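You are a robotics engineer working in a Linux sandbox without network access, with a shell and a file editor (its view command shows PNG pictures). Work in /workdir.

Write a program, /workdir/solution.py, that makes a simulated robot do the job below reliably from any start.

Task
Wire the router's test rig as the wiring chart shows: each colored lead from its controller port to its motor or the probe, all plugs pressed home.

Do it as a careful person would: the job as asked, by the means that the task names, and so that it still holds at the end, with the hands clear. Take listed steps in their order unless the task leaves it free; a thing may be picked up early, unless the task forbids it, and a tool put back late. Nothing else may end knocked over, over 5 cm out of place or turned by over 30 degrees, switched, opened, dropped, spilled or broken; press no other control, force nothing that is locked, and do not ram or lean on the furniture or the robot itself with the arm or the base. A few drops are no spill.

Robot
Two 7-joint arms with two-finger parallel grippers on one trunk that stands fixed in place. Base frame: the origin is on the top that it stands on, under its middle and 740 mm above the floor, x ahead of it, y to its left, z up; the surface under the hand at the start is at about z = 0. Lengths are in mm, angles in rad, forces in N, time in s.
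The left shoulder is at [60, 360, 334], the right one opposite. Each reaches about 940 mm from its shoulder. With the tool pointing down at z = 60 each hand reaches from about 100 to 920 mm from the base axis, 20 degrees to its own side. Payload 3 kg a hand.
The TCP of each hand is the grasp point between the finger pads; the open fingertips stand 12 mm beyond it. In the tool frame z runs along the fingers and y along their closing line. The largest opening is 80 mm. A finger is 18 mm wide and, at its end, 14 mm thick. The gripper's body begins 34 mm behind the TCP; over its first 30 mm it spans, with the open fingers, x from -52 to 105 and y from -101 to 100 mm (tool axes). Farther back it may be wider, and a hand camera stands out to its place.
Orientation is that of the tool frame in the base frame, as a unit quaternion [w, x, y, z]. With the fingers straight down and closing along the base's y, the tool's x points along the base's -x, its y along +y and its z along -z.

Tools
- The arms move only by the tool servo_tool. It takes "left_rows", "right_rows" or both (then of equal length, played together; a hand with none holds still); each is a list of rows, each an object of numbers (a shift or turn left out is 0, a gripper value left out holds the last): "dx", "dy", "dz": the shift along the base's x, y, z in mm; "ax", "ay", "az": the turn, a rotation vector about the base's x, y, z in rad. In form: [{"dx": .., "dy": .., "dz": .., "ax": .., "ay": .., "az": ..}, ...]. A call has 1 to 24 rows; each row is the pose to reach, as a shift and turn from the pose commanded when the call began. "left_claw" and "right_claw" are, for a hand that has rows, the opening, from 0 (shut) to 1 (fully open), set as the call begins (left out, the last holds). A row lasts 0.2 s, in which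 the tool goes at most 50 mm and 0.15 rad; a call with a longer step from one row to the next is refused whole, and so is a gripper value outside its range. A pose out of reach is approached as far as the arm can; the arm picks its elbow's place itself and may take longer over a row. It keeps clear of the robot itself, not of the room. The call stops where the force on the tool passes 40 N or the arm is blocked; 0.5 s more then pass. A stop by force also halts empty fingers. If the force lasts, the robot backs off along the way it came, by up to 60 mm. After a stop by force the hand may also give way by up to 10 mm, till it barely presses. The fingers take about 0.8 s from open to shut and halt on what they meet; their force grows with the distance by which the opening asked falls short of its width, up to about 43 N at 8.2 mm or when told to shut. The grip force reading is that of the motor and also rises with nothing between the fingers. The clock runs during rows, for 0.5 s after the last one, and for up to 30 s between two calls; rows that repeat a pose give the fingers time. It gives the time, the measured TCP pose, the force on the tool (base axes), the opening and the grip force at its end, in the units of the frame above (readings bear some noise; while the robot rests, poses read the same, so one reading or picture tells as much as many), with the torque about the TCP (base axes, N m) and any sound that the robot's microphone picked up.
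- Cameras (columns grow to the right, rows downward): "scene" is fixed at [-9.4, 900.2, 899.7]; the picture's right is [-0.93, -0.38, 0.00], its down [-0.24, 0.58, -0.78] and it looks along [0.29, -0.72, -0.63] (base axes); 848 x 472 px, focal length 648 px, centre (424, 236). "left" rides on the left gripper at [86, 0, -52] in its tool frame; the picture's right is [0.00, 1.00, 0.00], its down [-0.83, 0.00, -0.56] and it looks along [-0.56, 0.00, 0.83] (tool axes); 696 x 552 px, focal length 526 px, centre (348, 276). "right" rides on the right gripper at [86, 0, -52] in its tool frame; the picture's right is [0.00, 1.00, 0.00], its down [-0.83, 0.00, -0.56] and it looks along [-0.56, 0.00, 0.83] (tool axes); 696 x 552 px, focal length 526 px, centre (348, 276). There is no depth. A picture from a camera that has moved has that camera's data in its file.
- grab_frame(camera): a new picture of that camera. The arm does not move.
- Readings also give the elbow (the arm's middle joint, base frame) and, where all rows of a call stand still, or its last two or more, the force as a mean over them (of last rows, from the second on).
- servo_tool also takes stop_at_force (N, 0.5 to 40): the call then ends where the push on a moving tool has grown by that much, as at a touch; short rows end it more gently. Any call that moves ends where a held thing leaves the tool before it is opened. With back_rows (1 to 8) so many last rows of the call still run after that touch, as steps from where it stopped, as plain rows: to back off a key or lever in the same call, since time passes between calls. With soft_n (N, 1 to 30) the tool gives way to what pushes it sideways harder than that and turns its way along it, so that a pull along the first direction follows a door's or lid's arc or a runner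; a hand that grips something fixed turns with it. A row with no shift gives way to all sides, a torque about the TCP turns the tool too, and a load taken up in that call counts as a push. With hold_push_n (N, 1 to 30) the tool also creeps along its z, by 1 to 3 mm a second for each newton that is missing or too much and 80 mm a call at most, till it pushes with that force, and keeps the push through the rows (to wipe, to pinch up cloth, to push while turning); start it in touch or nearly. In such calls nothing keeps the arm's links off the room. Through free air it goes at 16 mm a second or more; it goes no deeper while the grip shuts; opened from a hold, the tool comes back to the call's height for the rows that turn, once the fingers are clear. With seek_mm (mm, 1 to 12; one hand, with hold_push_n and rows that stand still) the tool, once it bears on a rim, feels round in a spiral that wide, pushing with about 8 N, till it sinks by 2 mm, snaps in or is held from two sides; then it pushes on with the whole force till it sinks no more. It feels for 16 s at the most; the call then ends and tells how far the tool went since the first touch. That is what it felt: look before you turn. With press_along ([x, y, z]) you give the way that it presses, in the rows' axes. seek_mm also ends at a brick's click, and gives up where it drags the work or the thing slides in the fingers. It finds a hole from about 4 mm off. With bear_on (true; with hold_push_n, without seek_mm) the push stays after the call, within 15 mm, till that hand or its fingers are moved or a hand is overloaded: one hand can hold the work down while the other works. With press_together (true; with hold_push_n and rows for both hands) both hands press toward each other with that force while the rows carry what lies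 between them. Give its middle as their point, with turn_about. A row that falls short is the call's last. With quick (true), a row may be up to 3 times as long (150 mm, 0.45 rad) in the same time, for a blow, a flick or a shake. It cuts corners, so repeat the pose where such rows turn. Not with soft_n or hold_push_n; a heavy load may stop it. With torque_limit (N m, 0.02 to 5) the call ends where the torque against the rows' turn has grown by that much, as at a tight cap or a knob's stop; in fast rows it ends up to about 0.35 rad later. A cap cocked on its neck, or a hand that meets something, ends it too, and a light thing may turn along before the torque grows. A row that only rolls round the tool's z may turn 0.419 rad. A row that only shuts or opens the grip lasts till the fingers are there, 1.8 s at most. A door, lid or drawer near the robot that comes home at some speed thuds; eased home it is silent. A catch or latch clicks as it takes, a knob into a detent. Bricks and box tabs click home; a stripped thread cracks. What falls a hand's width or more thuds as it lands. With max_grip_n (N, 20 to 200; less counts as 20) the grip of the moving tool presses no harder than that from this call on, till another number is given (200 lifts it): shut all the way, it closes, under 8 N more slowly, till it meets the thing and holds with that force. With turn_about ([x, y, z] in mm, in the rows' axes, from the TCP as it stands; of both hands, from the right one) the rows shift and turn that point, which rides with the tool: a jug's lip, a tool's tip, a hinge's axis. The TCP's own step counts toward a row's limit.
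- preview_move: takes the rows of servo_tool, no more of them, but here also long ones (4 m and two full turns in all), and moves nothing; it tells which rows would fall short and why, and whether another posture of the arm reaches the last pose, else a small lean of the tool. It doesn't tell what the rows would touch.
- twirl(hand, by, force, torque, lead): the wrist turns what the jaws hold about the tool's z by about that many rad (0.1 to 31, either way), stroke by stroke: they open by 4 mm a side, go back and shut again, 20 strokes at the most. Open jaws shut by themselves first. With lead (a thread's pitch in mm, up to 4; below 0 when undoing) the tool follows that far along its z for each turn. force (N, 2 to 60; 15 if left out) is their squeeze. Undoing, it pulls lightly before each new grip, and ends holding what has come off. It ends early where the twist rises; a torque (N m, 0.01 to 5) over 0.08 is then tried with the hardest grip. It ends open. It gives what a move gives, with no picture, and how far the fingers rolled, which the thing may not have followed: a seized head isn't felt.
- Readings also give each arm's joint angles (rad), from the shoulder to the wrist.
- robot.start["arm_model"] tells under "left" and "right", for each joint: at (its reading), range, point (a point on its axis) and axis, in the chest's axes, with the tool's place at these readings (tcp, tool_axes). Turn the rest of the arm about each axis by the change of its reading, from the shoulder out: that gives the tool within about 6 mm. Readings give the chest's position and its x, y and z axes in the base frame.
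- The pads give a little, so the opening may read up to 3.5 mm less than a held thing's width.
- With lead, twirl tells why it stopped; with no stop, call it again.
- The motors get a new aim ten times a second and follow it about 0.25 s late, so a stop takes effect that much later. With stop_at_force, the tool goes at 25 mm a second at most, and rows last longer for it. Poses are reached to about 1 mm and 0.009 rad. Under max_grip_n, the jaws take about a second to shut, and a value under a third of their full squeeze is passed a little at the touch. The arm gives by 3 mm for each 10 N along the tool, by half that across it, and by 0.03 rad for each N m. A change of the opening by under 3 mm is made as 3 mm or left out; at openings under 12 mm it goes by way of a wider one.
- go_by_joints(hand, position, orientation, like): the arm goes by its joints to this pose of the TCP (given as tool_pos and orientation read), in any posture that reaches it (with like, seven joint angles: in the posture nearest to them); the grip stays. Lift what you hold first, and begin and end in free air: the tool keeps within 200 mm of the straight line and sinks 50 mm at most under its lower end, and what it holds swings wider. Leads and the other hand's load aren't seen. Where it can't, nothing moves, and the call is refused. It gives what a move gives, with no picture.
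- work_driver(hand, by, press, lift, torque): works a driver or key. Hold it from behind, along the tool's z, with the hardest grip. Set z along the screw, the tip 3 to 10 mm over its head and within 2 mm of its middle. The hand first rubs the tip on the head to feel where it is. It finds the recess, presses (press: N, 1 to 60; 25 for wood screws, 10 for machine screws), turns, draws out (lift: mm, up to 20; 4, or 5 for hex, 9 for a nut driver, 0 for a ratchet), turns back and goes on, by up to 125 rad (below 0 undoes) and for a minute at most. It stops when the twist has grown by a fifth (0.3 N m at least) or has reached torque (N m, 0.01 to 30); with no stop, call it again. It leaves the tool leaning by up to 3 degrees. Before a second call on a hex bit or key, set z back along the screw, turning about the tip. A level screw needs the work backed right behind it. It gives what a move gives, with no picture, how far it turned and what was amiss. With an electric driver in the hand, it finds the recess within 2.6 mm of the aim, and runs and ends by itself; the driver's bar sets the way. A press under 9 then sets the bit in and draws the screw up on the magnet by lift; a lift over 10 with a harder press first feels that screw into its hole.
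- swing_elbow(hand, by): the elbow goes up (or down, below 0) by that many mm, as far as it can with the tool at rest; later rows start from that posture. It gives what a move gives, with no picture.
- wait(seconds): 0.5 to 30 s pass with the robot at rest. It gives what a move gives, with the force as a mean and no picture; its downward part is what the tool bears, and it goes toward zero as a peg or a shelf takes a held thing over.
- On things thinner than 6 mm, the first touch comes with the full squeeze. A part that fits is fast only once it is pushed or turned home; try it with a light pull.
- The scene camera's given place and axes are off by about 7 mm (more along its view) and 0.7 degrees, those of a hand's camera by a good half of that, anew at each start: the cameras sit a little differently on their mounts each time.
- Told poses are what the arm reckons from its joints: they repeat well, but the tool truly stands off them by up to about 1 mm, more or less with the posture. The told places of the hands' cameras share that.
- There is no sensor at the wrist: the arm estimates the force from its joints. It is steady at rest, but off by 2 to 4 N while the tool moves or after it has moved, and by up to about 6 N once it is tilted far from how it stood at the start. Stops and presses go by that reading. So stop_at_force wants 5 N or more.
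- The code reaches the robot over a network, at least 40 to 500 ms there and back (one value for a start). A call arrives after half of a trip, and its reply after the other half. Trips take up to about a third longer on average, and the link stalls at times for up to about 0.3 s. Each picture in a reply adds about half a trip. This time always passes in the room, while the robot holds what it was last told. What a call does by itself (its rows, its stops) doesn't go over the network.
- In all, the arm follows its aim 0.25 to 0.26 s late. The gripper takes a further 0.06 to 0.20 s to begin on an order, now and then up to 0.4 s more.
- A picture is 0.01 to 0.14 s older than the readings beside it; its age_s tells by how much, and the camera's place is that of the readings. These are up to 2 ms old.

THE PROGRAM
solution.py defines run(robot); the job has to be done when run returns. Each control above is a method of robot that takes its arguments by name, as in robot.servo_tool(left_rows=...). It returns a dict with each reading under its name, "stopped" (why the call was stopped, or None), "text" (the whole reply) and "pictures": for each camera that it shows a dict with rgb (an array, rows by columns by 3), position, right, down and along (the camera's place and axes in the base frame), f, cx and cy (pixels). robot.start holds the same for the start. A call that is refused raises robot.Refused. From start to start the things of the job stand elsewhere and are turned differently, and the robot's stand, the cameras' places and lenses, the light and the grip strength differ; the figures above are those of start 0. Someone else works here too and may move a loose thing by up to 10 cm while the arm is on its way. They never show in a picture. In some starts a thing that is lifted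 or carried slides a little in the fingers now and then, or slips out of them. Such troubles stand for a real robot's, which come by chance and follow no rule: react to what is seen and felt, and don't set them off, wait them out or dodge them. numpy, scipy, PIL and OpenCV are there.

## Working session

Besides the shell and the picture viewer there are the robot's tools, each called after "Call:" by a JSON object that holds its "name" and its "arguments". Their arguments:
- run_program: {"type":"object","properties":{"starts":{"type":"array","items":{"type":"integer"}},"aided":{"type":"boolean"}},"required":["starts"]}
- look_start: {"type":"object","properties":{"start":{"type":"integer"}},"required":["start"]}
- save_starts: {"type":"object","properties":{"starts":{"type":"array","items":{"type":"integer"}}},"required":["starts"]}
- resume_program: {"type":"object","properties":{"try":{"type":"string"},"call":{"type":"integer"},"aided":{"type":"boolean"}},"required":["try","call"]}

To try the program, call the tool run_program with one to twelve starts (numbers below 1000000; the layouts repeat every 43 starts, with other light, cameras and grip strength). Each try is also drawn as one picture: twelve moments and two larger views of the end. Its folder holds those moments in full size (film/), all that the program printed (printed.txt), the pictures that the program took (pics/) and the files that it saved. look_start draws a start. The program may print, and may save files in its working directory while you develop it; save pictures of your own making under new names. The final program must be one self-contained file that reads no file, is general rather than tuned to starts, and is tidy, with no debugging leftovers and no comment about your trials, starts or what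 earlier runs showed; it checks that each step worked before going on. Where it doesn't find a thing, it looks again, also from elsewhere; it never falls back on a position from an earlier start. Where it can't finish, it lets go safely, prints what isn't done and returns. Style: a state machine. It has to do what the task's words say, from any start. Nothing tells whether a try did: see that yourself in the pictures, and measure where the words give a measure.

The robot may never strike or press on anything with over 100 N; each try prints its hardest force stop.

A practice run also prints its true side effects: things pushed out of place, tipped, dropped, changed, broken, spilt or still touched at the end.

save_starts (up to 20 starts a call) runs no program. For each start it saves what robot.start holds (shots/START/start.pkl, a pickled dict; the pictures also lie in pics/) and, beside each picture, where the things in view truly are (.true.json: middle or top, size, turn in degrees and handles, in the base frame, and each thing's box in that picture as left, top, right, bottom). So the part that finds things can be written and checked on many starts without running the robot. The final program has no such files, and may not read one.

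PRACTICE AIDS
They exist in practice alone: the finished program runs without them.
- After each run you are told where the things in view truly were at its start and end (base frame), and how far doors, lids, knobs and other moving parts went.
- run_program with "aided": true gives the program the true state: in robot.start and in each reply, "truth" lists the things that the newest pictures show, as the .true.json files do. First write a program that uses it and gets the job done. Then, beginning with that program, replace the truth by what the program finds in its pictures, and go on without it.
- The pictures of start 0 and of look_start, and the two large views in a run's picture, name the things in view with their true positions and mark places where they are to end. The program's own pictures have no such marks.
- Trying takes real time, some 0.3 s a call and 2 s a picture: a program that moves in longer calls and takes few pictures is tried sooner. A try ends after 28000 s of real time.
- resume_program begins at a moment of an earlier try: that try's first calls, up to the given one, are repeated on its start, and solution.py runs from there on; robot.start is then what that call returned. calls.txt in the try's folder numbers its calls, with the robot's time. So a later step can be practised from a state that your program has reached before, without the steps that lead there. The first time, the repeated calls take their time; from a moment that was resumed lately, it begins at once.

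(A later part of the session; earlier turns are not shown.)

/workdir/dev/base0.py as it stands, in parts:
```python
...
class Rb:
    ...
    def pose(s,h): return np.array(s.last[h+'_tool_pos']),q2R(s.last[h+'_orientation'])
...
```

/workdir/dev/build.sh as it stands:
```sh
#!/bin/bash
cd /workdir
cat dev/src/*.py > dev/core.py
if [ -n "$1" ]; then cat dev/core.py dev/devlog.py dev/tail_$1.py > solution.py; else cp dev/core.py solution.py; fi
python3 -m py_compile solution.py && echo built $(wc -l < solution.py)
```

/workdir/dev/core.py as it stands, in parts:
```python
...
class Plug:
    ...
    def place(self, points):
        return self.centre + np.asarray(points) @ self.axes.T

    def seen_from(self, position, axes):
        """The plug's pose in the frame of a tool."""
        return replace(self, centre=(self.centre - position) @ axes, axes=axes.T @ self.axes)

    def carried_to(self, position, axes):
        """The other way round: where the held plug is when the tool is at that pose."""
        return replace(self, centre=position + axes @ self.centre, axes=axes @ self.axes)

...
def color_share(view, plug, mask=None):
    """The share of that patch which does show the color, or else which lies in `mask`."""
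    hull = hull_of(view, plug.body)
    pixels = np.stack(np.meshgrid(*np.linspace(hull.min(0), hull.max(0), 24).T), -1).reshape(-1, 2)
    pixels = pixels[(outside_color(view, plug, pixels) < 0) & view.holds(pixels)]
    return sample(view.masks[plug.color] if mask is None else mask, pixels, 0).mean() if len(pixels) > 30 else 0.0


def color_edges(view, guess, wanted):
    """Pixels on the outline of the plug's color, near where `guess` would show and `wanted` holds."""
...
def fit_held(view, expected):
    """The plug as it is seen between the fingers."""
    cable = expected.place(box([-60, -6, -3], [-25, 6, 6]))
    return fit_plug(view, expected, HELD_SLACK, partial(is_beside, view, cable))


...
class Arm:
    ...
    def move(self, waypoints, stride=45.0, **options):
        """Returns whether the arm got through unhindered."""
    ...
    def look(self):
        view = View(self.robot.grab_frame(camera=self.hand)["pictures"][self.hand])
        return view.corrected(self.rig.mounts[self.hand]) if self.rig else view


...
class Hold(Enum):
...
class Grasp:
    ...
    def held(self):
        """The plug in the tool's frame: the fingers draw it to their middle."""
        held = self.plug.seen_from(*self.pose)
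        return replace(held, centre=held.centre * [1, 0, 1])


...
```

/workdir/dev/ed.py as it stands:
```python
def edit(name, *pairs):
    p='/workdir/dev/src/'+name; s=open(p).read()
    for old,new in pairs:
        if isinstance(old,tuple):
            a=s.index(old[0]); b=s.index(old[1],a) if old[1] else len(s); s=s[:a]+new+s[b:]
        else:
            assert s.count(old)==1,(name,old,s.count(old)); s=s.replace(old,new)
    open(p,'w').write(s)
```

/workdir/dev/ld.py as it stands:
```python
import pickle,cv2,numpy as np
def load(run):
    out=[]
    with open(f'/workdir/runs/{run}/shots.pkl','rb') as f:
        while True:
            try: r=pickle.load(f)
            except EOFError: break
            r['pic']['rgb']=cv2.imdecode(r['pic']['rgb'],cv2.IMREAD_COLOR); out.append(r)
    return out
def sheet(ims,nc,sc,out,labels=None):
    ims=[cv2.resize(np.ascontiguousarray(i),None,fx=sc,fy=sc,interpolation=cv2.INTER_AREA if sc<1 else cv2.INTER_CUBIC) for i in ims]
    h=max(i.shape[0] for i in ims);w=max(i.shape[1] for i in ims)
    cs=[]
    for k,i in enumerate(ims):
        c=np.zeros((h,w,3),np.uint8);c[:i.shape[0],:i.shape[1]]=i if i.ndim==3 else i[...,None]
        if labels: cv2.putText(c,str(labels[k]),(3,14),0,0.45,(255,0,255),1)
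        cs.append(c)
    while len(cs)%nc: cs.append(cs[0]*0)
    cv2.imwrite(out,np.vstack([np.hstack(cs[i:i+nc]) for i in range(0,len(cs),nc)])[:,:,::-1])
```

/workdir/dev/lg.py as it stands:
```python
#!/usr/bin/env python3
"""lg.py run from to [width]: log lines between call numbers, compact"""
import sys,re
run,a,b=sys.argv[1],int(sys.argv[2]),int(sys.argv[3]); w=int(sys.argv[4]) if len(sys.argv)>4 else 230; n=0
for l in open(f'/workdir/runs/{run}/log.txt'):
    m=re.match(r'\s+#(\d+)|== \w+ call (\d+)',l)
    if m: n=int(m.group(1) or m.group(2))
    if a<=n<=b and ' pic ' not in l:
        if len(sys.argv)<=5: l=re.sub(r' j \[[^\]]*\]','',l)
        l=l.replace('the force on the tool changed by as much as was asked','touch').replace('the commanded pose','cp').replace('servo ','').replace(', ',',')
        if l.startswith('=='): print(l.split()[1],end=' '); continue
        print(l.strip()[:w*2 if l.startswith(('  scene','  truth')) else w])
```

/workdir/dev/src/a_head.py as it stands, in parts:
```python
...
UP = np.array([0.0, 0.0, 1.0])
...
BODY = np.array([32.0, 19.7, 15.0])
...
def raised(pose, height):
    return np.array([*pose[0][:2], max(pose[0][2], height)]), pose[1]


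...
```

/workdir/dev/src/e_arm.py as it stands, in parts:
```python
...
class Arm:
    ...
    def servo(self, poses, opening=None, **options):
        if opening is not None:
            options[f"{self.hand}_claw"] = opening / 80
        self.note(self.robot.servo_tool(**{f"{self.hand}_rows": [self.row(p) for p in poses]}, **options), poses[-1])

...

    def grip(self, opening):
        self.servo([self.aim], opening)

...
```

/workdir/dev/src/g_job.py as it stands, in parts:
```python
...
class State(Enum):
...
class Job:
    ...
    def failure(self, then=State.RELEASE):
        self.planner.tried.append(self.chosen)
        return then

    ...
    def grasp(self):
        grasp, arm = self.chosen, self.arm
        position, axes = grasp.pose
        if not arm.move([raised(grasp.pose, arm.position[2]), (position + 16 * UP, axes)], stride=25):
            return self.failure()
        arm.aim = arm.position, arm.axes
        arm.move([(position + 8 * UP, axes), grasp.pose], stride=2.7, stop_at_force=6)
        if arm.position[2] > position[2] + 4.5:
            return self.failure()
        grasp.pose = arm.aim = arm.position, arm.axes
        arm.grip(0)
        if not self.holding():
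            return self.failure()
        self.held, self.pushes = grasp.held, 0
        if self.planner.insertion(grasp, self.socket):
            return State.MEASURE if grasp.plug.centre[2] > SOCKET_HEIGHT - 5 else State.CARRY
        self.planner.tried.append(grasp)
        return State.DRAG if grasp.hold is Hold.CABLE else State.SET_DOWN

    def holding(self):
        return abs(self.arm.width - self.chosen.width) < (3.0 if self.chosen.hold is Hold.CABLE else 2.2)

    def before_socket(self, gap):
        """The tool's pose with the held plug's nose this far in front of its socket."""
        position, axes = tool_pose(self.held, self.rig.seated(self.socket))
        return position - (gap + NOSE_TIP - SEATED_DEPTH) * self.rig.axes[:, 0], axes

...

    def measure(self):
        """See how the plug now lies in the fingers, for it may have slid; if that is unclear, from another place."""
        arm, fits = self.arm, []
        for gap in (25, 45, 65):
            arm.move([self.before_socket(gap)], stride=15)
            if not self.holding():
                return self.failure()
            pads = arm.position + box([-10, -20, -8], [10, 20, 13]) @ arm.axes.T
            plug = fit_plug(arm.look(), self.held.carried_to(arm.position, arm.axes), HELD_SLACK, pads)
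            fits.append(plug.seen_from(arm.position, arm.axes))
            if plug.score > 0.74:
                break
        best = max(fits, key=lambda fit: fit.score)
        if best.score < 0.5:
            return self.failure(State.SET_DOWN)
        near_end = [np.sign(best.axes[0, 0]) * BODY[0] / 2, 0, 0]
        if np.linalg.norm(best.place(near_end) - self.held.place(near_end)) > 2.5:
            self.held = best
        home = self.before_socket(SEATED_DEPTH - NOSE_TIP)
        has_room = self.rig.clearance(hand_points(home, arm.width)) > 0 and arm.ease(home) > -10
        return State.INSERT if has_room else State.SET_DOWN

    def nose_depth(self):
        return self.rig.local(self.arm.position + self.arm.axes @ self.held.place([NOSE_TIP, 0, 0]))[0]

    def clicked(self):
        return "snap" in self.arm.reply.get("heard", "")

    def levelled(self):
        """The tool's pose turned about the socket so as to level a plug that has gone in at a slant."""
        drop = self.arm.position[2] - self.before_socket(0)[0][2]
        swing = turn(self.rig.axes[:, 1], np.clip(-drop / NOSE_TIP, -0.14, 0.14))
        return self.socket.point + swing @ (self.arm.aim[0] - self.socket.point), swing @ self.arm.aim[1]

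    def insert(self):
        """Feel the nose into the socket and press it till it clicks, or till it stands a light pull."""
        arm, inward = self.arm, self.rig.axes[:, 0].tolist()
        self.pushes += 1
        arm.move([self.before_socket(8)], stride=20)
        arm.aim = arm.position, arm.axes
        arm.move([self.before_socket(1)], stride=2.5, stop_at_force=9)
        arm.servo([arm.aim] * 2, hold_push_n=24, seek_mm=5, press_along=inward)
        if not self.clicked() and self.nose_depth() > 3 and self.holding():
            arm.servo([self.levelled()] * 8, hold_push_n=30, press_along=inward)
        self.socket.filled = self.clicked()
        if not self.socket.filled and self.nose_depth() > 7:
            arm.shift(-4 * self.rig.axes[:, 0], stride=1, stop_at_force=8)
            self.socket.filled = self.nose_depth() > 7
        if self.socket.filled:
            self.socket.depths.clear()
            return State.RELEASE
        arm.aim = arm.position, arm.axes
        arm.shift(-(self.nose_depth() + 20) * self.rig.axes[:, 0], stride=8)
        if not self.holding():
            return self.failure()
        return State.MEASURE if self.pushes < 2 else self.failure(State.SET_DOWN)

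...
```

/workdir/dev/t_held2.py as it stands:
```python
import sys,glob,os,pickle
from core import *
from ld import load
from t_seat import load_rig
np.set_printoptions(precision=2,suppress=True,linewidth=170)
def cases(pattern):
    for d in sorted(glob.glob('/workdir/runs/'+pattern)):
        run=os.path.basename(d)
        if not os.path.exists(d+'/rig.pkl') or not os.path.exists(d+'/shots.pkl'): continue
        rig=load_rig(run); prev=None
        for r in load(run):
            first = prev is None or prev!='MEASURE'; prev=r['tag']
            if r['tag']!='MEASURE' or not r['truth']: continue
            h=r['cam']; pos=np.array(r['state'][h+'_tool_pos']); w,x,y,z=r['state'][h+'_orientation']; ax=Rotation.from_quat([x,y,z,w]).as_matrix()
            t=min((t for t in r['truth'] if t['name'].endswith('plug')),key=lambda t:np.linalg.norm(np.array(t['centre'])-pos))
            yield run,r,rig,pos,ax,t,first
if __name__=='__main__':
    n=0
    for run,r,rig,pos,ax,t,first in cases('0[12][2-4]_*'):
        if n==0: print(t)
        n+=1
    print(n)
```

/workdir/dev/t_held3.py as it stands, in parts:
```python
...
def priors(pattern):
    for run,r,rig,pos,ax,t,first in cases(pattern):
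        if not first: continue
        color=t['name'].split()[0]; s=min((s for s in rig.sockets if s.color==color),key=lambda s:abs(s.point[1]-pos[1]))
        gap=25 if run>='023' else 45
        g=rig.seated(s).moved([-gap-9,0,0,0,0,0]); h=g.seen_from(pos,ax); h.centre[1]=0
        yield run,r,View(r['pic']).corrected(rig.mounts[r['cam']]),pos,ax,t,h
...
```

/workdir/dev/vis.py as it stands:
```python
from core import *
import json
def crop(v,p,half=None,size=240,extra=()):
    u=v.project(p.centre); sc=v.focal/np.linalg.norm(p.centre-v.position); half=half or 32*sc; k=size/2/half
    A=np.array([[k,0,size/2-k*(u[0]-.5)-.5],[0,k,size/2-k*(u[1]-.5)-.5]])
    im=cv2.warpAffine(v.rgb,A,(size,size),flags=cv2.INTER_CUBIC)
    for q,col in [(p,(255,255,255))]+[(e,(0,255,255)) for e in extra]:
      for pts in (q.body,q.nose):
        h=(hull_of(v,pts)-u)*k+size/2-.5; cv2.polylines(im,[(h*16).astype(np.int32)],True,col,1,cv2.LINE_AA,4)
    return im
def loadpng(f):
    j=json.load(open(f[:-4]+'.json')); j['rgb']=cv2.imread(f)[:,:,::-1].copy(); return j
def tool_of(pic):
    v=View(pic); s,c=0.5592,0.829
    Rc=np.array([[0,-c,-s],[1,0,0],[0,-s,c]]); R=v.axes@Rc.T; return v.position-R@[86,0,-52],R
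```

```bash
cd /workdir/dev; python3 - <<'E'
from ed import edit
edit('g_job.py',
(("    def measure(self):","        home = self.before_socket("),'''    def measure(self):
        """See whether the plug has slid in the fingers, and if so how it lies in them now."""
        arm = self.arm
        arm.move([self.before_socket(25)], stride=15)
        if not self.holding():
            return self.failure()
        view, expected = arm.look(), self.held.carried_to(arm.position, arm.axes)
        seen = fit_held(view, expected)
        near_end = [np.sign(self.held.axes[0, 0]) * BODY[0] / 2, 0, 0]
        if seen.score < 0.5:
            if color_share(view, expected) < 0.7:
                return self.failure(State.SET_DOWN)
        elif self.pushes or np.linalg.norm(seen.place(near_end) - expected.place(near_end)) > 3:
            self.held = seen.seen_from(arm.position, arm.axes)
'''))
E
./build.sh log; cd ..; f(){ echo "--- $1 $2"; python3 dev/lg.py $1 $2 $3 230 j | grep -v "^scene" | cut -c1-${4:-210}; }; f 023_start22 131 137; f 023_start8 290 295; f 023_start8 634 641; f 023_start12 520 540;  f 023_start34 268 274
```

```text
built 1550
--- 023_start22 131
INSPECT #133 t=185.3 r n=20 [384.4,170.8,233.8] F [-0.1,0.6,-0.5] w 27.7 j [-1.2,-0.6,2.1,1.9,0.5,1.1,-1.1]
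#134 t=188.9 r n=9 [315.1,378.8,83.9] F [-0.4,-0.9,-1.7] w 27.7 j [-1.5,-1.2,2.5,1.0,0.7,1.2,-0.6]
grasp SIDES right y(315.6,385.4,7.5 h92 p-0.00 r0.00 s0.87) [315.7  382.43  16.  ] lean -0.20 cost 21 -> the controller's PROBE port y(316,383,7 h92 t90) y(462,-201,7 h-86 t90)
GRASP #136 t=190.7 r n=5 [315.2,382.7,31.8] F [1.6,-1.7,1.7] w 27.7 j [-1.5,-1.2,2.5,1.2,0.9,0.8,-0.8]
#137 t=192.4 r n=6 [315.9,382.2,21.3] F [-1.2,-1.7,0.4] w 27.7 j [-1.5,-1.2,2.5,1.1,0.9,0.8,-0.8] {'stop_at_force': 6} stopped in row 6 (right hand): touch; cp now l
FAILED in GRASP
RELEASE SURVEY 
--- 023_start8 290
#290 t=510.7 r n=20 [414.7,-287.9,154.4] F [-0.7,-1.3,0.1] w 41.4 j [-0.4,-0.2,0.7,2.7,0.2,0.7,-0.1]
#291 t=512.1 r n=3 [414.1,-288.0,85.3] F [-0.4,-2.1,0.4] w 41.4 j [-0.5,0.1,0.7,2.8,-0.1,0.4,0.2]
grasp ENDS right b(409.8,-289.1,7.9 h-101 p-0.00 r0.00 s0.96) [ 414.81 -290.07   23.89] lean 0.13 cost 49 -> the controller's Z port b(326,320,8 h96 t90) b(410,-288,8 h-83 t90)
GRASP #293 t=514.9 r n=5 [415.6,-289.9,39.7] F [-0.1,0.0,0.9] w 41.4 j [-0.4,0.3,0.5,2.7,-0.3,0.3,0.6]
#294 t=517.0 r n=6 [414.4,-290.5,24.4] F [-0.3,0.3,0.8] w 41.4 j [-0.4,0.3,0.4,2.7,-0.4,0.3,0.6] {'stop_at_force': 6}
#295 t=518.2 r n=1 [414.2,-290.5,24.3] F [-0.3,0.1,0.3] w 35.2 j [-0.4,0.3,0.4,2.7,-0.4,0.3,0.6]
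FAILED in GRASP
RELEASE 
--- 023_start8 634
grasp SIDES right g(199.3,64.7,7.5 h63 p-0.00 r0.00 s0.95) [197.93  62.02  16.  ] lean 0.20 cost 7 -> the Y motor g(198,64,8 h63 t90) g(458,-4,46 h0 t91)
GRASP #635 t=1142.9 r n=4 [197.7,61.9,31.3] F [-0.3,-0.2,0.4] w 32.0 j [2.9,-1.3,-1.9,2.5,-1.9,1.1,-2.0]
#636 t=1145.0 r n=6 [197.6,62.8,16.9] F [0.9,-0.4,1.1] w 32.0 j [2.9,-1.4,-1.9,2.5,-2.0,1.2,-2.0] {'stop_at_force': 6}
#637 t=1146.4 r n=1 [197.6,62.7,16.9] F [0.6,-0.6,1.2] w 19.3 j [2.9,-1.4,-1.9,2.5,-2.0,1.2,-2.0]
CARRY #638 t=1147.9 r n=3 [197.6,61.4,79.6] F [1.2,-0.6,-2.4] w 19.3 j [2.8,-1.4,-1.8,2.6,-1.8,1.2,-2.0]
#639 preview right hand would fall short: row 2,3,4,5 (row 2: joint 1,2 at its end (1 is at the shoulder); short by 40.0 mm and 0.14 rad; another posture of the arm reaches the la
#640 preview right hand would fall short: row 2,3,4,5 (row 2: joint 1,2 at its end (1 is at the shoulder); short by 50.0 mm and 0.157 rad; another posture of the arm reaches the l
#641 preview right hand would fall short: row 2,3,4,5 (row 2: joint 1,2 at its end (1 is at the shoulder); short by 40.0 mm and 0.14 rad; another posture of the arm reaches the la
FAILED in CARRY
SET_DOWN 
--- 023_start12 520
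#520 t=897.4 l n=4 [336.1,492.5,33.2] F [-0.3,0.6,-0.4] w 26.9 j [0.4,0.3,-0.7,2.9,-0.3,0.0,-1.2]
#521 t=899.5 l n=7 [337.1,491.6,16.7] F [0.0,-2.3,1.0] w 26.9 j [0.3,0.4,-0.6,2.9,-0.2,-0.0,-1.2] {'stop_at_force': 6}
#522 t=900.9 l n=1 [337.0,491.6,16.8] F [0.0,-2.3,0.9] w 13.4 j [0.3,0.4,-0.6,2.9,-0.2,-0.0,-1.2]
CARRY #523 t=902.7 l n=3 [336.4,491.6,80.6] F [0.3,-0.9,-4.5] w 13.4 j [1.4,0.1,-1.8,3.0,-0.4,0.2,-1.1]
#525 t=908.5 l n=20 [403.5,6.0,79.7] F [0.9,2.5,0.3] w 13.4 j [2.8,-0.8,-2.0,2.3,-1.4,0.9,-1.0]
#526 t=910.4 l n=5 [418.9,-108.4,80.7] F [-0.9,-0.9,-0.8] w 13.4 j [2.9,-1.6,-1.7,2.0,-1.8,1.5,-1.4]
MEASURE #527 t=911.6 l n=2 [420.5,-107.7,54.3] F [0.0,-1.2,-0.8] w 13.4 j [2.9,-1.7,-1.7,2.0,-1.9,1.5,-1.4]
held y(424.0,-107.7,45.8 h0 p0.00 r-0.00 s0.94) in tool [ 1.73 -0.    9.  ] was [ 1.73 -0.    9.  ] y(424,-108,48 h30 t81) y(242,-84,8 h114 t90)
INSERT #529 t=913.1 l n=1 [437.2,-107.5,53.5] F [-0.9,-1.4,1.6] w 13.4 j [2.9,-1.6,-1.7,2.0,-1.9,1.5,-1.4]
#530 t=914.4 l n=3 [443.9,-108.1,55.1] F [-0.1,-0.7,-0.7] w 13.4 j [2.9,-1.7,-1.7,2.0,-1.9,1.5,-1.4] {'stop_at_force': 9}
#531 t=924.0 l n=2 [448.0,-108.5,57.3] F [1.8,-0.5,-0.6] w 13.4 j [2.9,-1.6,-1.7,1.9,-1.8,1.5,-1.4] {'hold_push_n': 24,'seek_mm': 5} stopped in row 2 (left hand): it sank and bears again,or is held from two sid
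#532 t=925.4 l n=3 [425.7,-108.8,57.2] F [1.8,0.0,-0.5] w 13.4 j [2.9,-1.7,-1.7,2.0,-1.9,1.6,-1.4]
depth -19.9
MEASURE #533 t=927.1 l n=1 [420.9,-108.0,54.2] F [-0.4,-0.4,0.9] w 13.4 j [2.9,-1.6,-1.7,2.0,-1.9,1.5,-1.4]
#535 t=928.9 l n=2 [401.5,-107.6,54.3] F [1.1,-1.0,0.6] w 13.4 j [2.9,-1.7,-1.7,2.1,-1.9,1.6,-1.3]
held y(405.1,-107.6,45.9 h0 p-0.01 r-0.00 s0.94) in tool [ 1.73 -0.    9.  ] was [ 1.73 -0.    9.  ] y(405,-108,48 h27 t82) y(241,-84,8 h115 t90)
INSERT #537 t=930.6 l n=2 [436.9,-107.9,54.5] F [-0.4,-2.3,-0.2] w 13.4 j [2.9,-1.6,-1.7,2.0,-1.9,1.5,-1.4]
#538 t=932.1 l n=3 [443.9,-107.7,54.6] F [-1.0,-1.1,2.8] w 13.4 j [2.9,-1.7,-1.7,2.0,-1.9,1.5,-1.4] {'stop_at_force': 9}
#539 t=941.6 l n=2 [448.1,-108.2,56.8] F [-0.1,-1.8,-1.3] w 13.4 j [2.9,-1.7,-1.7,1.9,-1.8,1.5,-1.4] {'hold_push_n': 24,'seek_mm': 5} stopped in row 2 (left hand): it sank and bears again,or is held from two si
#540 t=943.0 l n=3 [425.6,-108.4,56.6] F [3.6,-0.7,-0.3] w 13.4 j [2.9,-1.7,-1.7,2.0,-1.9,1.6,-1.4]
FAILED in INSERT
depth -19.9
SET_DOWN 
--- 023_start34 268
#269 t=412.3 r n=2 [381.0,47.7,54.6] F [1.4,1.1,-0.8] w 19.2 j [0.9,0.4,0.0,2.4,-0.6,0.3,1.4]
held r(381.9,46.9,45.6 h-1 p0.16 r-0.01 s0.50) in tool [ 0.87 -0.87  9.03] was [-1.38 -0.    8.74] r(384,47,46 h1 t90) r(356,-383,8 h-100 t90)
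INSERT #271 t=413.8 r n=3 [438.3,48.9,55.0] F [-1.9,1.1,-0.8] w 19.2 j [1.0,0.5,-0.2,2.2,-0.9,0.2,1.7]
#272 t=415.1 r n=3 [444.6,49.1,53.9] F [-8.1,0.8,-0.9] w 19.2 j [1.0,0.5,-0.2,2.2,-0.9,0.2,1.6] {'stop_at_force': 9}
#273 t=428.6 r n=2 [448.7,47.0,51.0] F [-3.4,1.8,-1.1] w 19.2 j [0.9,0.5,-0.1,2.2,-0.8,0.2,1.5] {'hold_push_n': 24,'seek_mm': 5} stopped in row 2 (right hand): it sank and bears again,or is held from two sides;
#274 t=429.9 r n=3 [427.0,46.9,50.5] F [-1.0,1.2,-1.4] w 19.2 j [1.0,0.5,-0.2,2.3,-0.8,0.2,1.6]
depth -20.0
MEASURE 
```

```bash
cd /workdir/dev; python3 - <<'E'
from t_held3 import *
ims=[];lab=[]
for run,r,v,pos,ax,t,h in priors('023_start*'):
    g=h.carried_to(pos,ax)
    if not g.is_round or h.axes[0,0]<0: continue
    p=fit_held(v,g); px=color_edges(v,g,lambda p:np.full(len(p),True))
    v2=copy.copy(v); v2.rgb=v.rgb.copy()
    for q in px: cv2.circle(v2.rgb,tuple(q.astype(int).tolist()),0,(255,0,255),-1)
    ims.append(crop(v2,p,size=260,extra=[g],half=130)); lab.append('%s s%.2f p%.2f t%d z%.1f/%d'%(r['n'],p.score,p.pitch,t['tilt'],p.centre[2],t['centre'][2]))
sheet(ims[-10:],5,1,'g.png',lab[-10:])
E
cd ..; python3 dev/lg.py 023_start12 676 681 230 | cut -c1-250
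```

```text
#676 t=1187.7 r n=20 [360.2,102.5,172.2] F [-0.4,2.0,0.1] w 22.1
#677 t=1189.6 r n=6 [265.9,103.0,84.9] F [-1.5,3.3,1.7] w 22.1
grasp CABLE right y(219.4,70.5,6.9 h-116 p0.09 r-0.03 s0.29 cov) [280.49  97.5   13.5 ] lean 0.00 cost 68 -> the controller's PROBE port y(252,31,15 h-9 t63) y(220,73,8 h69 t90)
GRASP #679 t=1192.3 r n=5 [279.8,97.6,28.9] F [-1.0,1.8,1.6] w 22.1
#680 t=1194.5 r n=6 [281.3,97.5,16.9] F [-1.2,2.4,2.8] w 22.1 {'stop_at_force': 6} stopped in row 6 (right hand): touch; cp now l
#681 t=1195.9 r n=1 [281.3,97.5,17.2] F [-1.2,2.6,2.0] w 0.0
FAILED in GRASP
RELEASE 
```

View /workdir/dev/g.png

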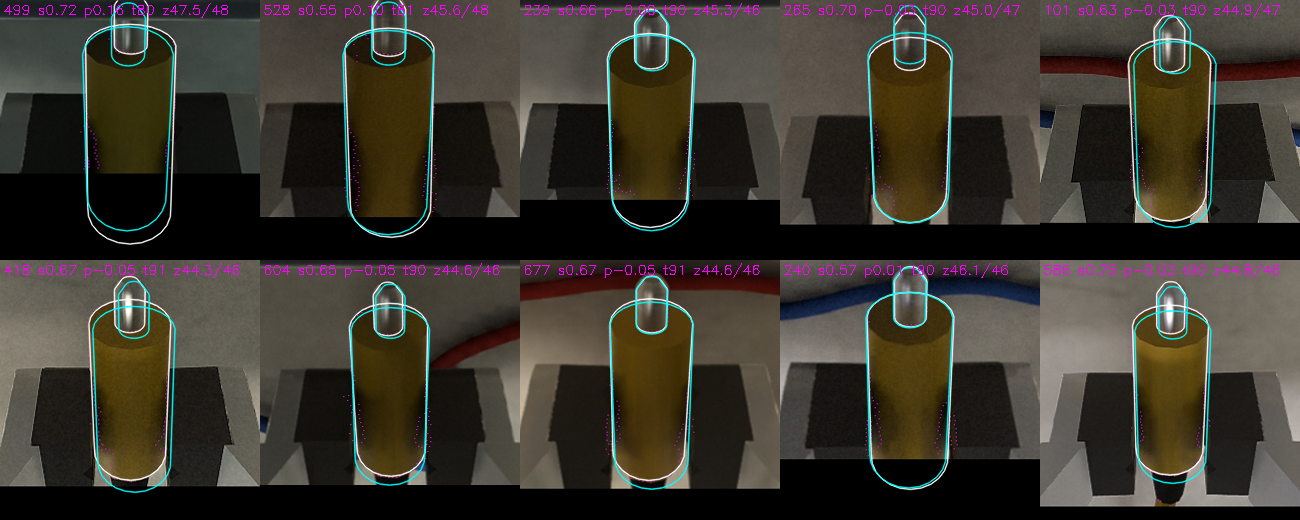

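```bash
cd /workdir/dev; python3 - <<'E'
from ed import edit
edit('g_job.py',
("""        near_end = [np.sign(self.held.axes[0, 0]) * BODY[0] / 2, 0, 0]
""","""        near_end = [np.sign(self.held.axes[0, 0]) * BODY[0] / 2, 0, 0]
        shift = np.linalg.norm(seen.place(near_end) - expected.place(near_end))
"""),
("elif self.pushes or np.linalg.norm(seen.place(near_end) - expected.place(near_end)) > 3:","elif self.pushes or shift > 3 or abs(seen.pitch - expected.pitch) > 0.09:"),
("""        arm.aim = arm.position, arm.axes
        arm.move([(position + 8 * UP, axes), grasp.pose], stride=2.7, stop_at_force=6)
        if arm.position[2] > position[2] + 4.5:
""","""        arm.touch_down(grasp.pose)
        if arm.position[2] > position[2] + 4.5:
"""),
("""        return abs(self.arm.width - self.chosen.width) < (3.0 if self.chosen.hold is Hold.CABLE else 2.2)
""","""        less, more = {Hold.SIDES: (2.2, 2.2), Hold.ENDS: (2.2, 5.5), Hold.CABLE: (3.0, 2.0)}[self.chosen.hold]
        return -less < self.arm.width - self.chosen.width < more
"""),
("""        if not self.clicked() and self.nose_depth() > 3 and self.holding():
            arm.servo([self.levelled()] * 8, hold_push_n=30, press_along=inward)
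""","""        if not self.clicked() and self.nose_depth() > 0.5 and self.holding():
            arm.servo([self.levelled()] * 6, hold_push_n=20, press_along=inward)
        if not self.clicked() and self.nose_depth() > 0.5 and self.holding():
            arm.servo([arm.aim] * 2, hold_push_n=30, seek_mm=3, press_along=inward)
"""),
("""            arm.aim = arm.position, arm.axes
            arm.shift((pose[0][2] - arm.position[2]) * UP, stride=3, stop_at_force=6)
""","""            arm.touch_down((np.array([*arm.position[:2], pose[0][2]]), arm.axes))
"""),
)
edit('e_arm.py',("""    def grip(self, opening):""",'''    def touch_down(self, pose):
        """Go down to the pose gently. A stop counts as a touch only if a force remains or if it comes again."""
        for _ in range(3):
            self.aim, height = (self.position, self.axes), self.position[2]
            self.move([raised(pose, (height + pose[0][2]) / 2), pose], stride=2.7, stop_at_force=6)
            if self.position[2] < pose[0][2] + 1.5 or self.force[2] > 5 or self.position[2] > height - 1:
                break

    def grip(self, opening):'''))
E
./build.sh log
```

```text
built 1560
```

Call:
{"name": "run_program", "arguments": {"starts": [4,10,12,22,1,3,5,6,7,9,11,13], "aided": true}}

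```text
start 4: the program ran to its end; ended at 837 s after 462 calls; force stops 0; side effects: none; picture: runs/024_start4/film.png
truly, at the start (base frame, mm): green lead middle [223.0, -55.0, 3.0]; green plug middle [247.0, 252.0, 8.0], turned -4.0 degrees; green plug middle [200.0, -363.0, 8.0], turned 176.0 degrees; yellow lead middle [393.0, -39.0, 3.0]; yellow plug middle [354.0, 264.0, 7.0], turned 7.0 degrees; yellow plug middle [443.0, -341.0, 7.0], turned -172.0 degrees; red lead middle [419.0, -109.0, 4.0]; red plug middle [412.0, 194.0, 8.0], turned -7.0 degrees; red plug middle [400.0, -412.0, 8.0], turned 170.0 degrees; blue lead middle [430.0, 19.0, 4.0]; blue plug middle [458.0, 324.0, 8.0], turned -6.0 degrees; blue plug middle [387.0, -284.0, 8.0], turned 174.0 degrees; wiring chart middle [719.0, -30.0, 133.0], turned -93.0 degrees
truly, at the end (base frame, mm): green lead middle [313.0, 152.0, 20.0]; green plug middle [458.0, 305.0, 46.0], turned -90.0 degrees; green plug middle [458.0, -4.0, 46.0], turned -90.0 degrees; yellow lead middle [319.0, -116.0, 23.0]; yellow plug middle [458.0, -108.0, 46.0], turned -90.0 degrees; yellow plug middle [458.0, -240.0, 46.0], turned -90.0 degrees; red lead middle [336.0, -160.0, 24.0]; red plug middle [458.0, 48.0, 46.0], turned -90.0 degrees; red plug middle [458.0, -365.0, 46.0], turned -91.0 degrees; blue lead middle [308.0, 56.0, 20.0]; blue plug middle [458.0, 180.0, 46.0], turned -90.0 degrees; blue plug middle [458.0, -56.0, 46.0], turned -90.0 degrees
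 ySbx+ bE bSbx+ rEx rS+ gCx gR1x!WITH@183 gSbx+ rE bE gE gR-1!WITH@295 gS+ bSxe+ yCx rSx rS+ yC ySx+ | t=835.6 real 1290

start 10: the program ran to its end; ended at 867 s after 554 calls; force stops 0; side effects: none; picture: runs/024_start10/film.png
truly, at the start (base frame, mm): green lead middle [204.0, -76.0, 3.0]; green plug middle [203.0, 231.0, 8.0], turned 0.0 degrees; green plug middle [205.0, -385.0, 8.0], turned -180.0 degrees; yellow lead middle [429.0, -32.0, 4.0]; yellow plug middle [462.0, 274.0, 7.0], turned 1.0 degrees; yellow plug middle [397.0, -338.0, 7.0], turned 173.0 degrees; red lead middle [447.0, 74.0, 3.0]; red plug middle [427.0, 380.0, 8.0], turned 1.0 degrees; red plug middle [456.0, -232.0, 8.0], turned -177.0 degrees; blue lead middle [372.0, -100.0, 3.0]; blue plug middle [436.0, 201.0, 12.0], turned -14.0 degrees; blue plug middle [312.0, -403.0, 8.0], turned 168.0 degrees; wiring chart middle [716.0, 84.0, 133.0], turned -91.0 degrees; calculator middle [680.0, 530.0, 10.0], turned -102.0 degrees
truly, at the end (base frame, mm): green lead middle [339.0, 99.0, 21.0]; green plug middle [458.0, 305.0, 46.0], turned -89.0 degrees; green plug middle [458.0, -5.0, 46.0], turned -89.0 degrees; yellow lead middle [347.0, -116.0, 36.0]; yellow plug middle [458.0, -107.0, 46.0], turned -92.0 degrees; yellow plug middle [458.0, -240.0, 46.0], turned -91.0 degrees; red lead middle [357.0, -6.0, 18.0]; red plug middle [458.0, 48.0, 46.0], turned -89.0 degrees; red plug middle [283.0, -72.0, 9.0], turned -84.0 degrees; blue lead middle [328.0, 12.0, 26.0]; blue plug middle [458.0, 180.0, 46.0], turned -90.0 degrees; blue plug middle [458.0, -56.0, 46.0], turned -89.0 degrees
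Not done: the red lead is not plugged into the X motor.
 rE rS+ yEx gCx bEx yE gSbx+ yS+ bE bSbx!CARR@261 bS+ rE ySbx+ bSx+ rS!WITH@380 gCx ?@406 gSx+ rS!INSP@440 rSx!INSP@454 rEx!GRAS@471 rC!GRAS@490 rCx!GRAS@509 rC!GRAS@527 rCx!GRAS@546 rCx | t=866.2 real 1456

start 12: the program ran to its end; ended at 557 s after 320 calls; force stops 0; side effects: none; picture: runs/024_start12/film.png
truly, at the start (base frame, mm): green lead middle [266.0, -92.0, 4.0]; green plug middle [259.0, 211.0, 8.0], turned -1.0 degrees; green plug middle [273.0, -395.0, 8.0], turned 173.0 degrees; yellow lead middle [259.0, -113.0, 4.0]; yellow plug middle [303.0, 192.0, 8.0], turned 174.0 degrees; yellow plug middle [185.0, -411.0, 8.0], turned -17.0 degrees; red lead middle [427.0, -100.0, 3.0]; red plug middle [418.0, 207.0, 8.0], turned -2.0 degrees; red plug middle [441.0, -407.0, 8.0], turned -178.0 degrees; blue lead middle [430.0, 5.0, 7.0]; blue plug middle [448.0, 305.0, 8.0], turned 14.0 degrees; blue plug middle [380.0, -292.0, 8.0], turned -178.0 degrees; wiring chart middle [719.0, -46.0, 133.0], turned -92.0 degrees
truly, at the end (base frame, mm): green lead middle [321.0, 120.0, 21.0]; green plug middle [458.0, 305.0, 46.0], turned -90.0 degrees; green plug middle [458.0, -5.0, 46.0], turned -90.0 degrees; yellow lead middle [243.0, -216.0, 12.0]; yellow plug middle [458.0, -108.0, 46.0], turned 90.0 degrees; yellow plug middle [159.0, -486.0, 8.0], turned -8.0 degrees; red lead middle [338.0, -157.0, 20.0]; red plug middle [458.0, 47.0, 46.0], turned -89.0 degrees; red plug middle [458.0, -365.0, 46.0], turned -90.0 degrees; blue lead middle [322.0, 56.0, 19.0]; blue plug middle [458.0, 180.0, 46.0], turned -90.0 degrees; blue plug middle [458.0, -56.0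, 46.0], turned -90.0 degrees
Not done: the yellow lead is not plugged into the probe.
 ySbx+ gSx+ rEx rS+ bE bSbx+ bEx gSx+ rE rS+ bR1x!WITH@288 bSbx+ bSbx | t=557.2 real 846

start 22: the program ran to its end; ended at 872 s after 530 calls; force stops 0; side effects: none; picture: runs/024_start22/film.png
truly, at the start (base frame, mm): green lead middle [281.0, -144.0, 3.0]; green plug middle [258.0, 163.0, 8.0], turned 4.0 degrees; green plug middle [304.0, -451.0, 8.0], turned -176.0 degrees; yellow lead middle [407.0, 13.0, 5.0]; yellow plug middle [346.0, 313.0, 7.0], turned 9.0 degrees; yellow plug middle [452.0, -290.0, 7.0], turned -178.0 degrees; red lead middle [414.0, -73.0, 5.0]; red plug middle [459.0, 230.0, 8.0], turned -6.0 degrees; red plug middle [363.0, -373.0, 8.0], turned 177.0 degrees; blue lead middle [420.0, -67.0, 3.0]; blue plug middle [400.0, 239.0, 8.0], turned 1.0 degrees; blue plug middle [423.0, -373.0, 8.0], turned 174.0 degrees; wiring chart middle [721.0, -68.0, 133.0], turned -93.0 degrees
truly, at the end (base frame, mm): green lead middle [313.0, 156.0, 21.0]; green plug middle [458.0, 305.0, 46.0], turned -90.0 degrees; green plug middle [458.0, -4.0, 46.0], turned -90.0 degrees; yellow lead middle [347.0, -87.0, 28.0]; yellow plug middle [458.0, -108.0, 46.0], turned -91.0 degrees; yellow plug middle [457.0, -239.0, 46.0], turned 87.0 degrees; red lead middle [352.0, -146.0, 20.0]; red plug middle [458.0, 47.0, 47.0], turned -89.0 degrees; red plug middle [456.0, -366.0, 47.0], turned -87.0 degrees; blue lead middle [351.0, -444.0, 26.0]; blue plug middle [459.0, -492.0, 11.0], turned -124.0 degrees
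Not done: the blue lead is not plugged into the controller's Z port.
Not done: the blue lead is not plugged into the Z motor.
 ySbx+ rEx rSbx+ bE ?@131 bR1!WITH@141 bS+ gE ?@200 gS+ yEx ySbx+ rS+ bCx gSbx+ bC!GRAS@362 bCx!GRAS@381 bCx bE!WITH@419 bR1x bSbx+ bSb!WITH@482 bCe bC!WITH@515 bC!WITH@525 bC | t=872.3 real 1535

start 1: the program ran to its end; ended at 714 s after 403 calls; force stops 0; side effects: none; picture: runs/024_start1/film.png
truly, at the start (base frame, mm): green lead middle [360.0, -138.0, 4.0]; green plug middle [416.0, 160.0, 8.0], turned 3.0 degrees; green plug middle [307.0, -440.0, 8.0], turned 171.0 degrees; yellow lead middle [310.0, 49.0, 3.0]; yellow plug middle [321.0, 357.0, 7.0], turned -2.0 degrees; yellow plug middle [299.0, -258.0, 7.0], turned 178.0 degrees; red lead middle [349.0, -80.0, 4.0]; red plug middle [338.0, 226.0, 8.0], turned 1.0 degrees; red plug middle [378.0, -386.0, 8.0], turned -172.0 degrees; blue lead middle [398.0, 43.0, 3.0]; blue plug middle [392.0, 351.0, 8.0], turned 1.0 degrees; blue plug middle [406.0, -265.0, 8.0], turned -179.0 degrees; wiring chart middle [735.0, -5.0, 133.0], turned -90.0 degrees; insulating tape middle [690.0, -610.0, 10.0], turned -90.0 degrees
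truly, at the end (base frame, mm): green lead middle [315.0, 133.0, 21.0]; green plug middle [458.0, 305.0, 46.0], turned -90.0 degrees; green plug middle [458.0, -4.0, 46.0], turned -90.0 degrees; yellow lead middle [309.0, -141.0, 19.0]; yellow plug middle [458.0, -108.0, 46.0], turned -90.0 degrees; yellow plug middle [458.0, -240.0, 46.0], turned -90.0 degrees; red lead middle [338.0, -153.0, 19.0]; red plug middle [458.0, 48.0, 46.0], turned -90.0 degrees; red plug middle [457.0, -364.0, 47.0], turned -93.0 degrees; blue lead middle [320.0, 48.0, 18.0]; blue plug middle [458.0, 180.0, 46.0], turned -90.0 degrees; blue plug middle [458.0, -57.0, 46.0], turned -88.0 degrees
 ySbx+ rSbx+ bE bSbx+ gE ?@163 ySx+ ?@196 rE ?@228 rS+ ?@260 bE ?@292 bSbx+ ?@326 gS+ gR-1 gS+ | t=713.0 real 1102

start 3: the program ran to its end; ended at 728 s after 406 calls; force stops 0; side effects: none; picture: runs/024_start3/film.png
truly, at the start (base frame, mm): green lead middle [204.0, 124.0, 3.0]; green plug middle [212.0, 432.0, 8.0], turned -1.0 degrees; yellow lead middle [318.0, 160.0, 3.0]; yellow plug middle [344.0, 467.0, 7.0], turned -5.0 degrees; red lead middle [370.0, -58.0, 3.0]; red plug middle [354.0, 250.0, 8.0], turned 3.0 degrees; red plug middle [387.0, -365.0, 8.0], turned -177.0 degrees; blue lead middle [417.0, 56.0, 3.0]; blue plug middle [387.0, 362.0, 8.0], turned 6.0 degrees; blue plug middle [448.0, -251.0, 8.0], turned -174.0 degrees; wiring chart middle [719.0, 22.0, 133.0], turned -90.0 degrees
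truly, at the end (base frame, mm): green lead middle [316.0, 239.0, 20.0]; green plug middle [457.0, 406.0, 46.0], turned -92.0 degrees; green plug middle [458.0, 96.0, 46.0], turned -90.0 degrees; yellow lead middle [313.0, -31.0, 19.0]; yellow plug middle [457.0, -7.0, 46.0], turned -93.0 degrees; yellow plug middle [457.0, -140.0, 45.0], turned -90.0 degrees; red lead middle [337.0, -56.0, 19.0]; red plug middle [458.0, 147.0, 46.0], turned -88.0 degrees; red plug middle [458.0, -265.0, 46.0], turned -91.0 degrees; blue lead middle [335.0, 121.0, 20.0]; blue plug middle [458.0, 280.0, 46.0], turned -90.0 degrees; blue plug middle [458.0, 44.0, 46.0], turned -90.0 degrees
 rSbx+ gSbx+ yS+ bEx bSbx+ ySx+ bS+ rE rSx+ gE!GRAS@278 gCx gE!WITH@320 gS+ gE!WITH@357 gCx gSx+ | t=727.5 real 1196

start 5: the program ran to its end; ended at 696 s after 365 calls; force stops 0; side effects: none; picture: runs/024_start5/film.png
truly, at the start (base frame, mm): green lead middle [239.0, -182.0, 3.0]; green plug middle [240.0, 126.0, 8.0], turned 0.0 degrees; green plug middle [238.0, -490.0, 8.0], turned 180.0 degrees; yellow lead middle [326.0, 15.0, 4.0]; yellow plug middle [396.0, 311.0, 7.0], turned -19.0 degrees; yellow plug middle [275.0, -286.0, 7.0], turned 169.0 degrees; red lead middle [378.0, 69.0, 3.0]; red plug middle [333.0, 372.0, 8.0], turned 3.0 degrees; red plug middle [425.0, -234.0, 8.0], turned -172.0 degrees; blue lead middle [369.0, -59.0, 4.0]; blue plug middle [430.0, 242.0, 8.0], turned -11.0 degrees; blue plug middle [345.0, -365.0, 8.0], turned 180.0 degrees; wiring chart middle [711.0, -13.0, 133.0], turned -89.0 degrees; insulating tape middle [690.0, -610.0, 10.0], turned -90.0 degrees
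truly, at the end (base frame, mm): green lead middle [323.0, 120.0, 20.0]; green plug middle [458.0, 305.0, 46.0], turned -90.0 degrees; green plug middle [458.0, -4.0, 46.0], turned -90.0 degrees; yellow lead middle [395.0, -121.0, 21.0]; yellow plug middle [458.0, -108.0, 46.0], turned -90.0 degrees; yellow plug middle [458.0, -240.0, 46.0], turned 90.0 degrees; red lead middle [378.0, -129.0, 30.0]; red plug middle [458.0, 48.0, 46.0], turned -90.0 degrees; red plug middle [458.0, -365.0, 46.0], turned 89.0 degrees; blue lead middle [335.0, 59.0, 22.0]; blue plug middle [458.0, 180.0, 47.0], turned -90.0 degrees; blue plug middle [458.0, -57.0, 46.0], turned -89.0 degrees
 bSbx+ rSbx+ yE ySbx+ gE ?@162 gS+ rEx RESEAT@216+ rS+ ySbx+ bE gSx+ bSbx+ | t=695.0 real 1098

start 6: the program ran to its end; ended at 851 s after 441 calls; force stops 0; side effects: none; picture: runs/024_start6/film.png
truly, at the start (base frame, mm): green lead middle [208.0, -48.0, 3.0]; green plug middle [161.0, 257.0, 8.0], turned 9.0 degrees; green plug middle [255.0, -352.0, 8.0], turned -171.0 degrees; yellow lead middle [287.0, 20.0, 3.0]; yellow plug middle [262.0, 327.0, 7.0], turned 5.0 degrees; yellow plug middle [313.0, -286.0, 7.0], turned -175.0 degrees; red lead middle [392.0, -120.0, 3.0]; red plug middle [433.0, 183.0, 8.0], turned -8.0 degrees; red plug middle [343.0, -419.0, 8.0], turned 179.0 degrees; blue lead middle [373.0, -39.0, 4.0]; blue plug middle [374.0, 269.0, 8.0], turned 2.0 degrees; blue plug middle [403.0, -341.0, 8.0], turned -163.0 degrees; wiring chart middle [730.0, -51.0, 133.0], turned -90.0 degrees
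truly, at the end (base frame, mm): green lead middle [313.0, 146.0, 20.0]; green plug middle [458.0, 305.0, 46.0], turned -90.0 degrees; green plug middle [458.0, -4.0, 46.0], turned -90.0 degrees; yellow lead middle [301.0, -174.0, 21.0]; yellow plug middle [458.0, -108.0, 46.0], turned -90.0 degrees; yellow plug middle [458.0, -240.0, 46.0], turned -90.0 degrees; red lead middle [338.0, -157.0, 18.0]; red plug middle [458.0, 48.0, 45.0], turned -90.0 degrees; red plug middle [458.0, -365.0, 46.0], turned -90.0 degrees; blue lead middle [316.0, 25.0, 21.0]; blue plug middle [458.0, 180.0, 46.0], turned 90.0 degrees; blue plug middle [458.0, -56.0, 46.0], turned -89.0 degrees
 ySbx+ rE rS+ bE bS+ bS+ gEx!INSP@182 gCx gSbx+ ?@242 rE ?@271 rE ?@300 rS+ ?@329 yE ?@363 yS+ ?@392 gCx gSx+ | t=849.5 real 1212

start 7: the program ran to its end; ended at 1092 s after 586 calls; force stops 0; side effects: none; picture: runs/024_start7/film.png
truly, at the start (base frame, mm): green lead middle [230.0, 21.0, 3.0]; green plug middle [210.0, 328.0, 8.0], turned 4.0 degrees; green plug middle [250.0, -287.0, 8.0], turned -176.0 degrees; yellow lead middle [331.0, 92.0, 3.0]; yellow plug middle [344.0, 400.0, 7.0], turned -2.0 degrees; yellow plug middle [320.0, -215.0, 7.0], turned 178.0 degrees; red lead middle [361.0, -110.0, 3.0]; red plug middle [377.0, 197.0, 8.0], turned 9.0 degrees; red plug middle [314.0, -414.0, 8.0], turned 169.0 degrees; blue lead middle [417.0, -34.0, 3.0]; blue plug middle [427.0, 274.0, 8.0], turned 0.0 degrees; blue plug middle [408.0, -341.0, 8.0], turned 178.0 degrees; wiring chart middle [717.0, 17.0, 133.0], turned -91.0 degrees; calculator middle [680.0, 530.0, 10.0], turned -102.0 degrees; insulating tape middle [690.0, -610.0, 10.0],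 turned -90.0 degrees
truly, at the end (base frame, mm): green lead middle [313.0, 144.0, 19.0]; green plug middle [458.0, 305.0, 46.0], turned -90.0 degrees; green plug middle [458.0, -4.0, 46.0], turned -89.0 degrees; yellow lead middle [346.0, -198.0, 21.0]; yellow plug middle [458.0, -108.0, 46.0], turned -91.0 degrees; yellow plug middle [458.0, -240.0, 46.0], turned -90.0 degrees; red lead middle [342.0, -158.0, 17.0]; red plug middle [458.0, 48.0, 46.0], turned -89.0 degrees; red plug middle [458.0, -365.0, 46.0], turned -91.0 degrees; blue lead middle [407.0, 44.0, 14.0]; blue plug middle [273.0, 159.0, 10.0], turned -73.0 degrees; blue plug middle [458.0, -56.0, 46.0], turned -90.0 degrees
Not done: the blue lead is not plugged into the Z motor.
 gSbx+ yS-@74!INSE@82-@82 ?@105 yS+ rE rS+ bEx ?@211 bSbx+ ?@243 bR1x!WITH@253 bE!WITH@263 rE rS+ ?@317 yC RESEAT@344+ yE!GRAS@369 yC ySx+ gCx gR-1!WITH@457 bR1x gSbx+ bR-1x bSx!WITH@548 bExe bS!WITH@584 bS | t=1091.8 real 1751

start 9: the program ran to its end; ended at 662 s after 362 calls; force stops 0; side effects: none; picture: runs/024_start9/film.png
truly, at the start (base frame, mm): green lead middle [257.0, -59.0, 3.0]; green plug middle [210.0, 245.0, 8.0], turned 9.0 degrees; green plug middle [305.0, -364.0, 8.0], turned -171.0 degrees; yellow lead middle [327.0, 178.0, 3.0]; yellow plug middle [343.0, 485.0, 7.0], turned -3.0 degrees; yellow plug middle [312.0, -129.0, 7.0], turned 177.0 degrees; red lead middle [452.0, 12.0, 3.0]; red plug middle [458.0, 320.0, 8.0], turned -1.0 degrees; red plug middle [447.0, -296.0, 8.0], turned 179.0 degrees; blue lead middle [366.0, -5.0, 3.0]; blue plug middle [379.0, 302.0, 8.0], turned -2.0 degrees; blue plug middle [354.0, -313.0, 8.0], turned 178.0 degrees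; wiring chart middle [719.0, 131.0, 133.0], turned -89.0 degrees
truly, at the end (base frame, mm): green lead middle [324.0, 214.0, 24.0]; green plug middle [458.0, 405.0, 47.0], turned -90.0 degrees; green plug middle [458.0, 96.0, 46.0], turned -89.0 degrees; yellow lead middle [318.0, -24.0, 22.0]; yellow plug middle [458.0, -8.0, 46.0], turned -91.0 degrees; yellow plug middle [458.0, -140.0, 46.0], turned -90.0 degrees; red lead middle [338.0, -57.0, 19.0]; red plug middle [458.0, 148.0, 46.0], turned -89.0 degrees; red plug middle [458.0, -265.0, 46.0], turned -90.0 degrees; blue lead middle [314.0, 155.0, 18.0]; blue plug middle [458.0, 280.0, 46.0], turned -90.0 degrees; blue plug middle [458.0, 44.0, 46.0], turned -89.0 degrees
 bSbx+ gSbx+ yS+ rEx rSbx+ ySx+ bE ?@225 bR-1!WITH@235 bS+ rEx rSbx+ gCx gS+ | t=660.8 real 1002

start 11: the program ran to its end; ended at 602 s after 417 calls; force stops 0; side effects: none; picture: runs/024_start11/film.png
truly, at the start (base frame, mm): green lead middle [261.0, 142.0, 3.0]; green plug middle [257.0, 450.0, 8.0], turned 1.0 degrees; green plug middle [264.0, -166.0, 8.0], turned -179.0 degrees; yellow lead middle [411.0, 209.0, 4.0]; yellow plug middle [338.0, 505.0, 7.0], turned 9.0 degrees; yellow plug middle [451.0, -90.0, 7.0], turned 175.0 degrees; red lead middle [357.0, -6.0, 3.0]; red plug middle [328.0, 301.0, 8.0], turned 5.0 degrees; red plug middle [386.0, -312.0, 8.0], turned -175.0 degrees; blue lead middle [399.0, 115.0, 3.0]; blue plug middle [394.0, 422.0, 8.0], turned 11.0 degrees; blue plug middle [403.0, -191.0, 8.0], turned -177.0 degrees; wiring chart middle [716.0, 15.0, 133.0], turned -91.0 degrees; calculator middle [680.0, 630.0, 10.0], turned -102.0 degrees
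truly, at the end (base frame, mm): green lead middle [313.0, 254.0, 21.0]; green plug middle [458.0, 405.0, 46.0], turned -90.0 degrees; green plug middle [458.0, 96.0, 46.0], turned -90.0 degrees; yellow lead middle [368.0, 9.0, 30.0]; yellow plug middle [458.0, -8.0, 46.0], turned -90.0 degrees; yellow plug middle [458.0, -140.0, 46.0], turned 91.0 degrees; red lead middle [338.0, -57.0, 19.0]; red plug middle [458.0, 148.0, 46.0], turned -90.0 degrees; red plug middle [458.0, -265.0, 46.0], turned -91.0 degrees; blue lead middle [315.0, 172.0, 17.0]; blue plug middle [458.0, 280.0, 47.0], turned -90.0 degrees; blue plug middle [458.0, 43.0, 46.0], turned -89.0 degrees
 gSbx+ rSbx+ bE bSbx+ rE rSbx+ yE yS+ yS+ gE ?@298 bE ?@328 bEe ?@360 bSe+ ?@392 gS+ | t=602.1 real 1040

start 13: the program ran to its end; ended at 929 s after 467 calls; force stops 0; side effects: none; picture: runs/024_start13/film.png
truly, at the start (base frame, mm): green lead middle [203.0, 40.0, 3.0]; green plug middle [249.0, 344.0, 8.0], turned -9.0 degrees; yellow lead middle [305.0, 130.0, 3.0]; yellow plug middle [292.0, 438.0, 7.0], turned 2.0 degrees; yellow plug middle [319.0, -177.0, 7.0], turned -178.0 degrees; red lead middle [396.0, -17.0, 4.0]; red plug middle [448.0, 285.0, 8.0], turned -13.0 degrees; red plug middle [362.0, -323.0, 8.0], turned 172.0 degrees; blue lead middle [412.0, 92.0, 3.0]; blue plug middle [371.0, 394.0, 8.0], turned 5.0 degrees; blue plug middle [453.0, -212.0, 8.0], turned -173.0 degrees; wiring chart middle [724.0, 79.0, 133.0], turned -88.0 degrees
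truly, at the end (base frame, mm): green lead middle [316.0, 233.0, 20.0]; green plug middle [458.0, 405.0, 47.0], turned -90.0 degrees; green plug middle [458.0, 96.0, 46.0], turned -89.0 degrees; yellow lead middle [334.0, -132.0, 26.0]; yellow plug middle [458.0, -8.0, 46.0], turned -89.0 degrees; yellow plug middle [458.0, -140.0, 46.0], turned -91.0 degrees; red lead middle [338.0, -57.0, 19.0]; red plug middle [458.0, 148.0, 46.0], turned -89.0 degrees; red plug middle [458.0, -264.0, 47.0], turned -91.0 degrees; blue lead middle [326.0, 157.0, 19.0]; blue plug middle [458.0, 280.0, 46.0], turned -90.0 degrees; blue plug middle [458.0, 44.0, 46.0], turned -89.0 degrees
 bEx bSbx+ rEx rSbx+ yE ?@168 yS+ yS+ rSbx+ gCx gSbx+ bR1x!WITH@306 bE bS+ gCx gEx gS!GRAS@412 gEx gS+ | t=927.4 real 1313
```

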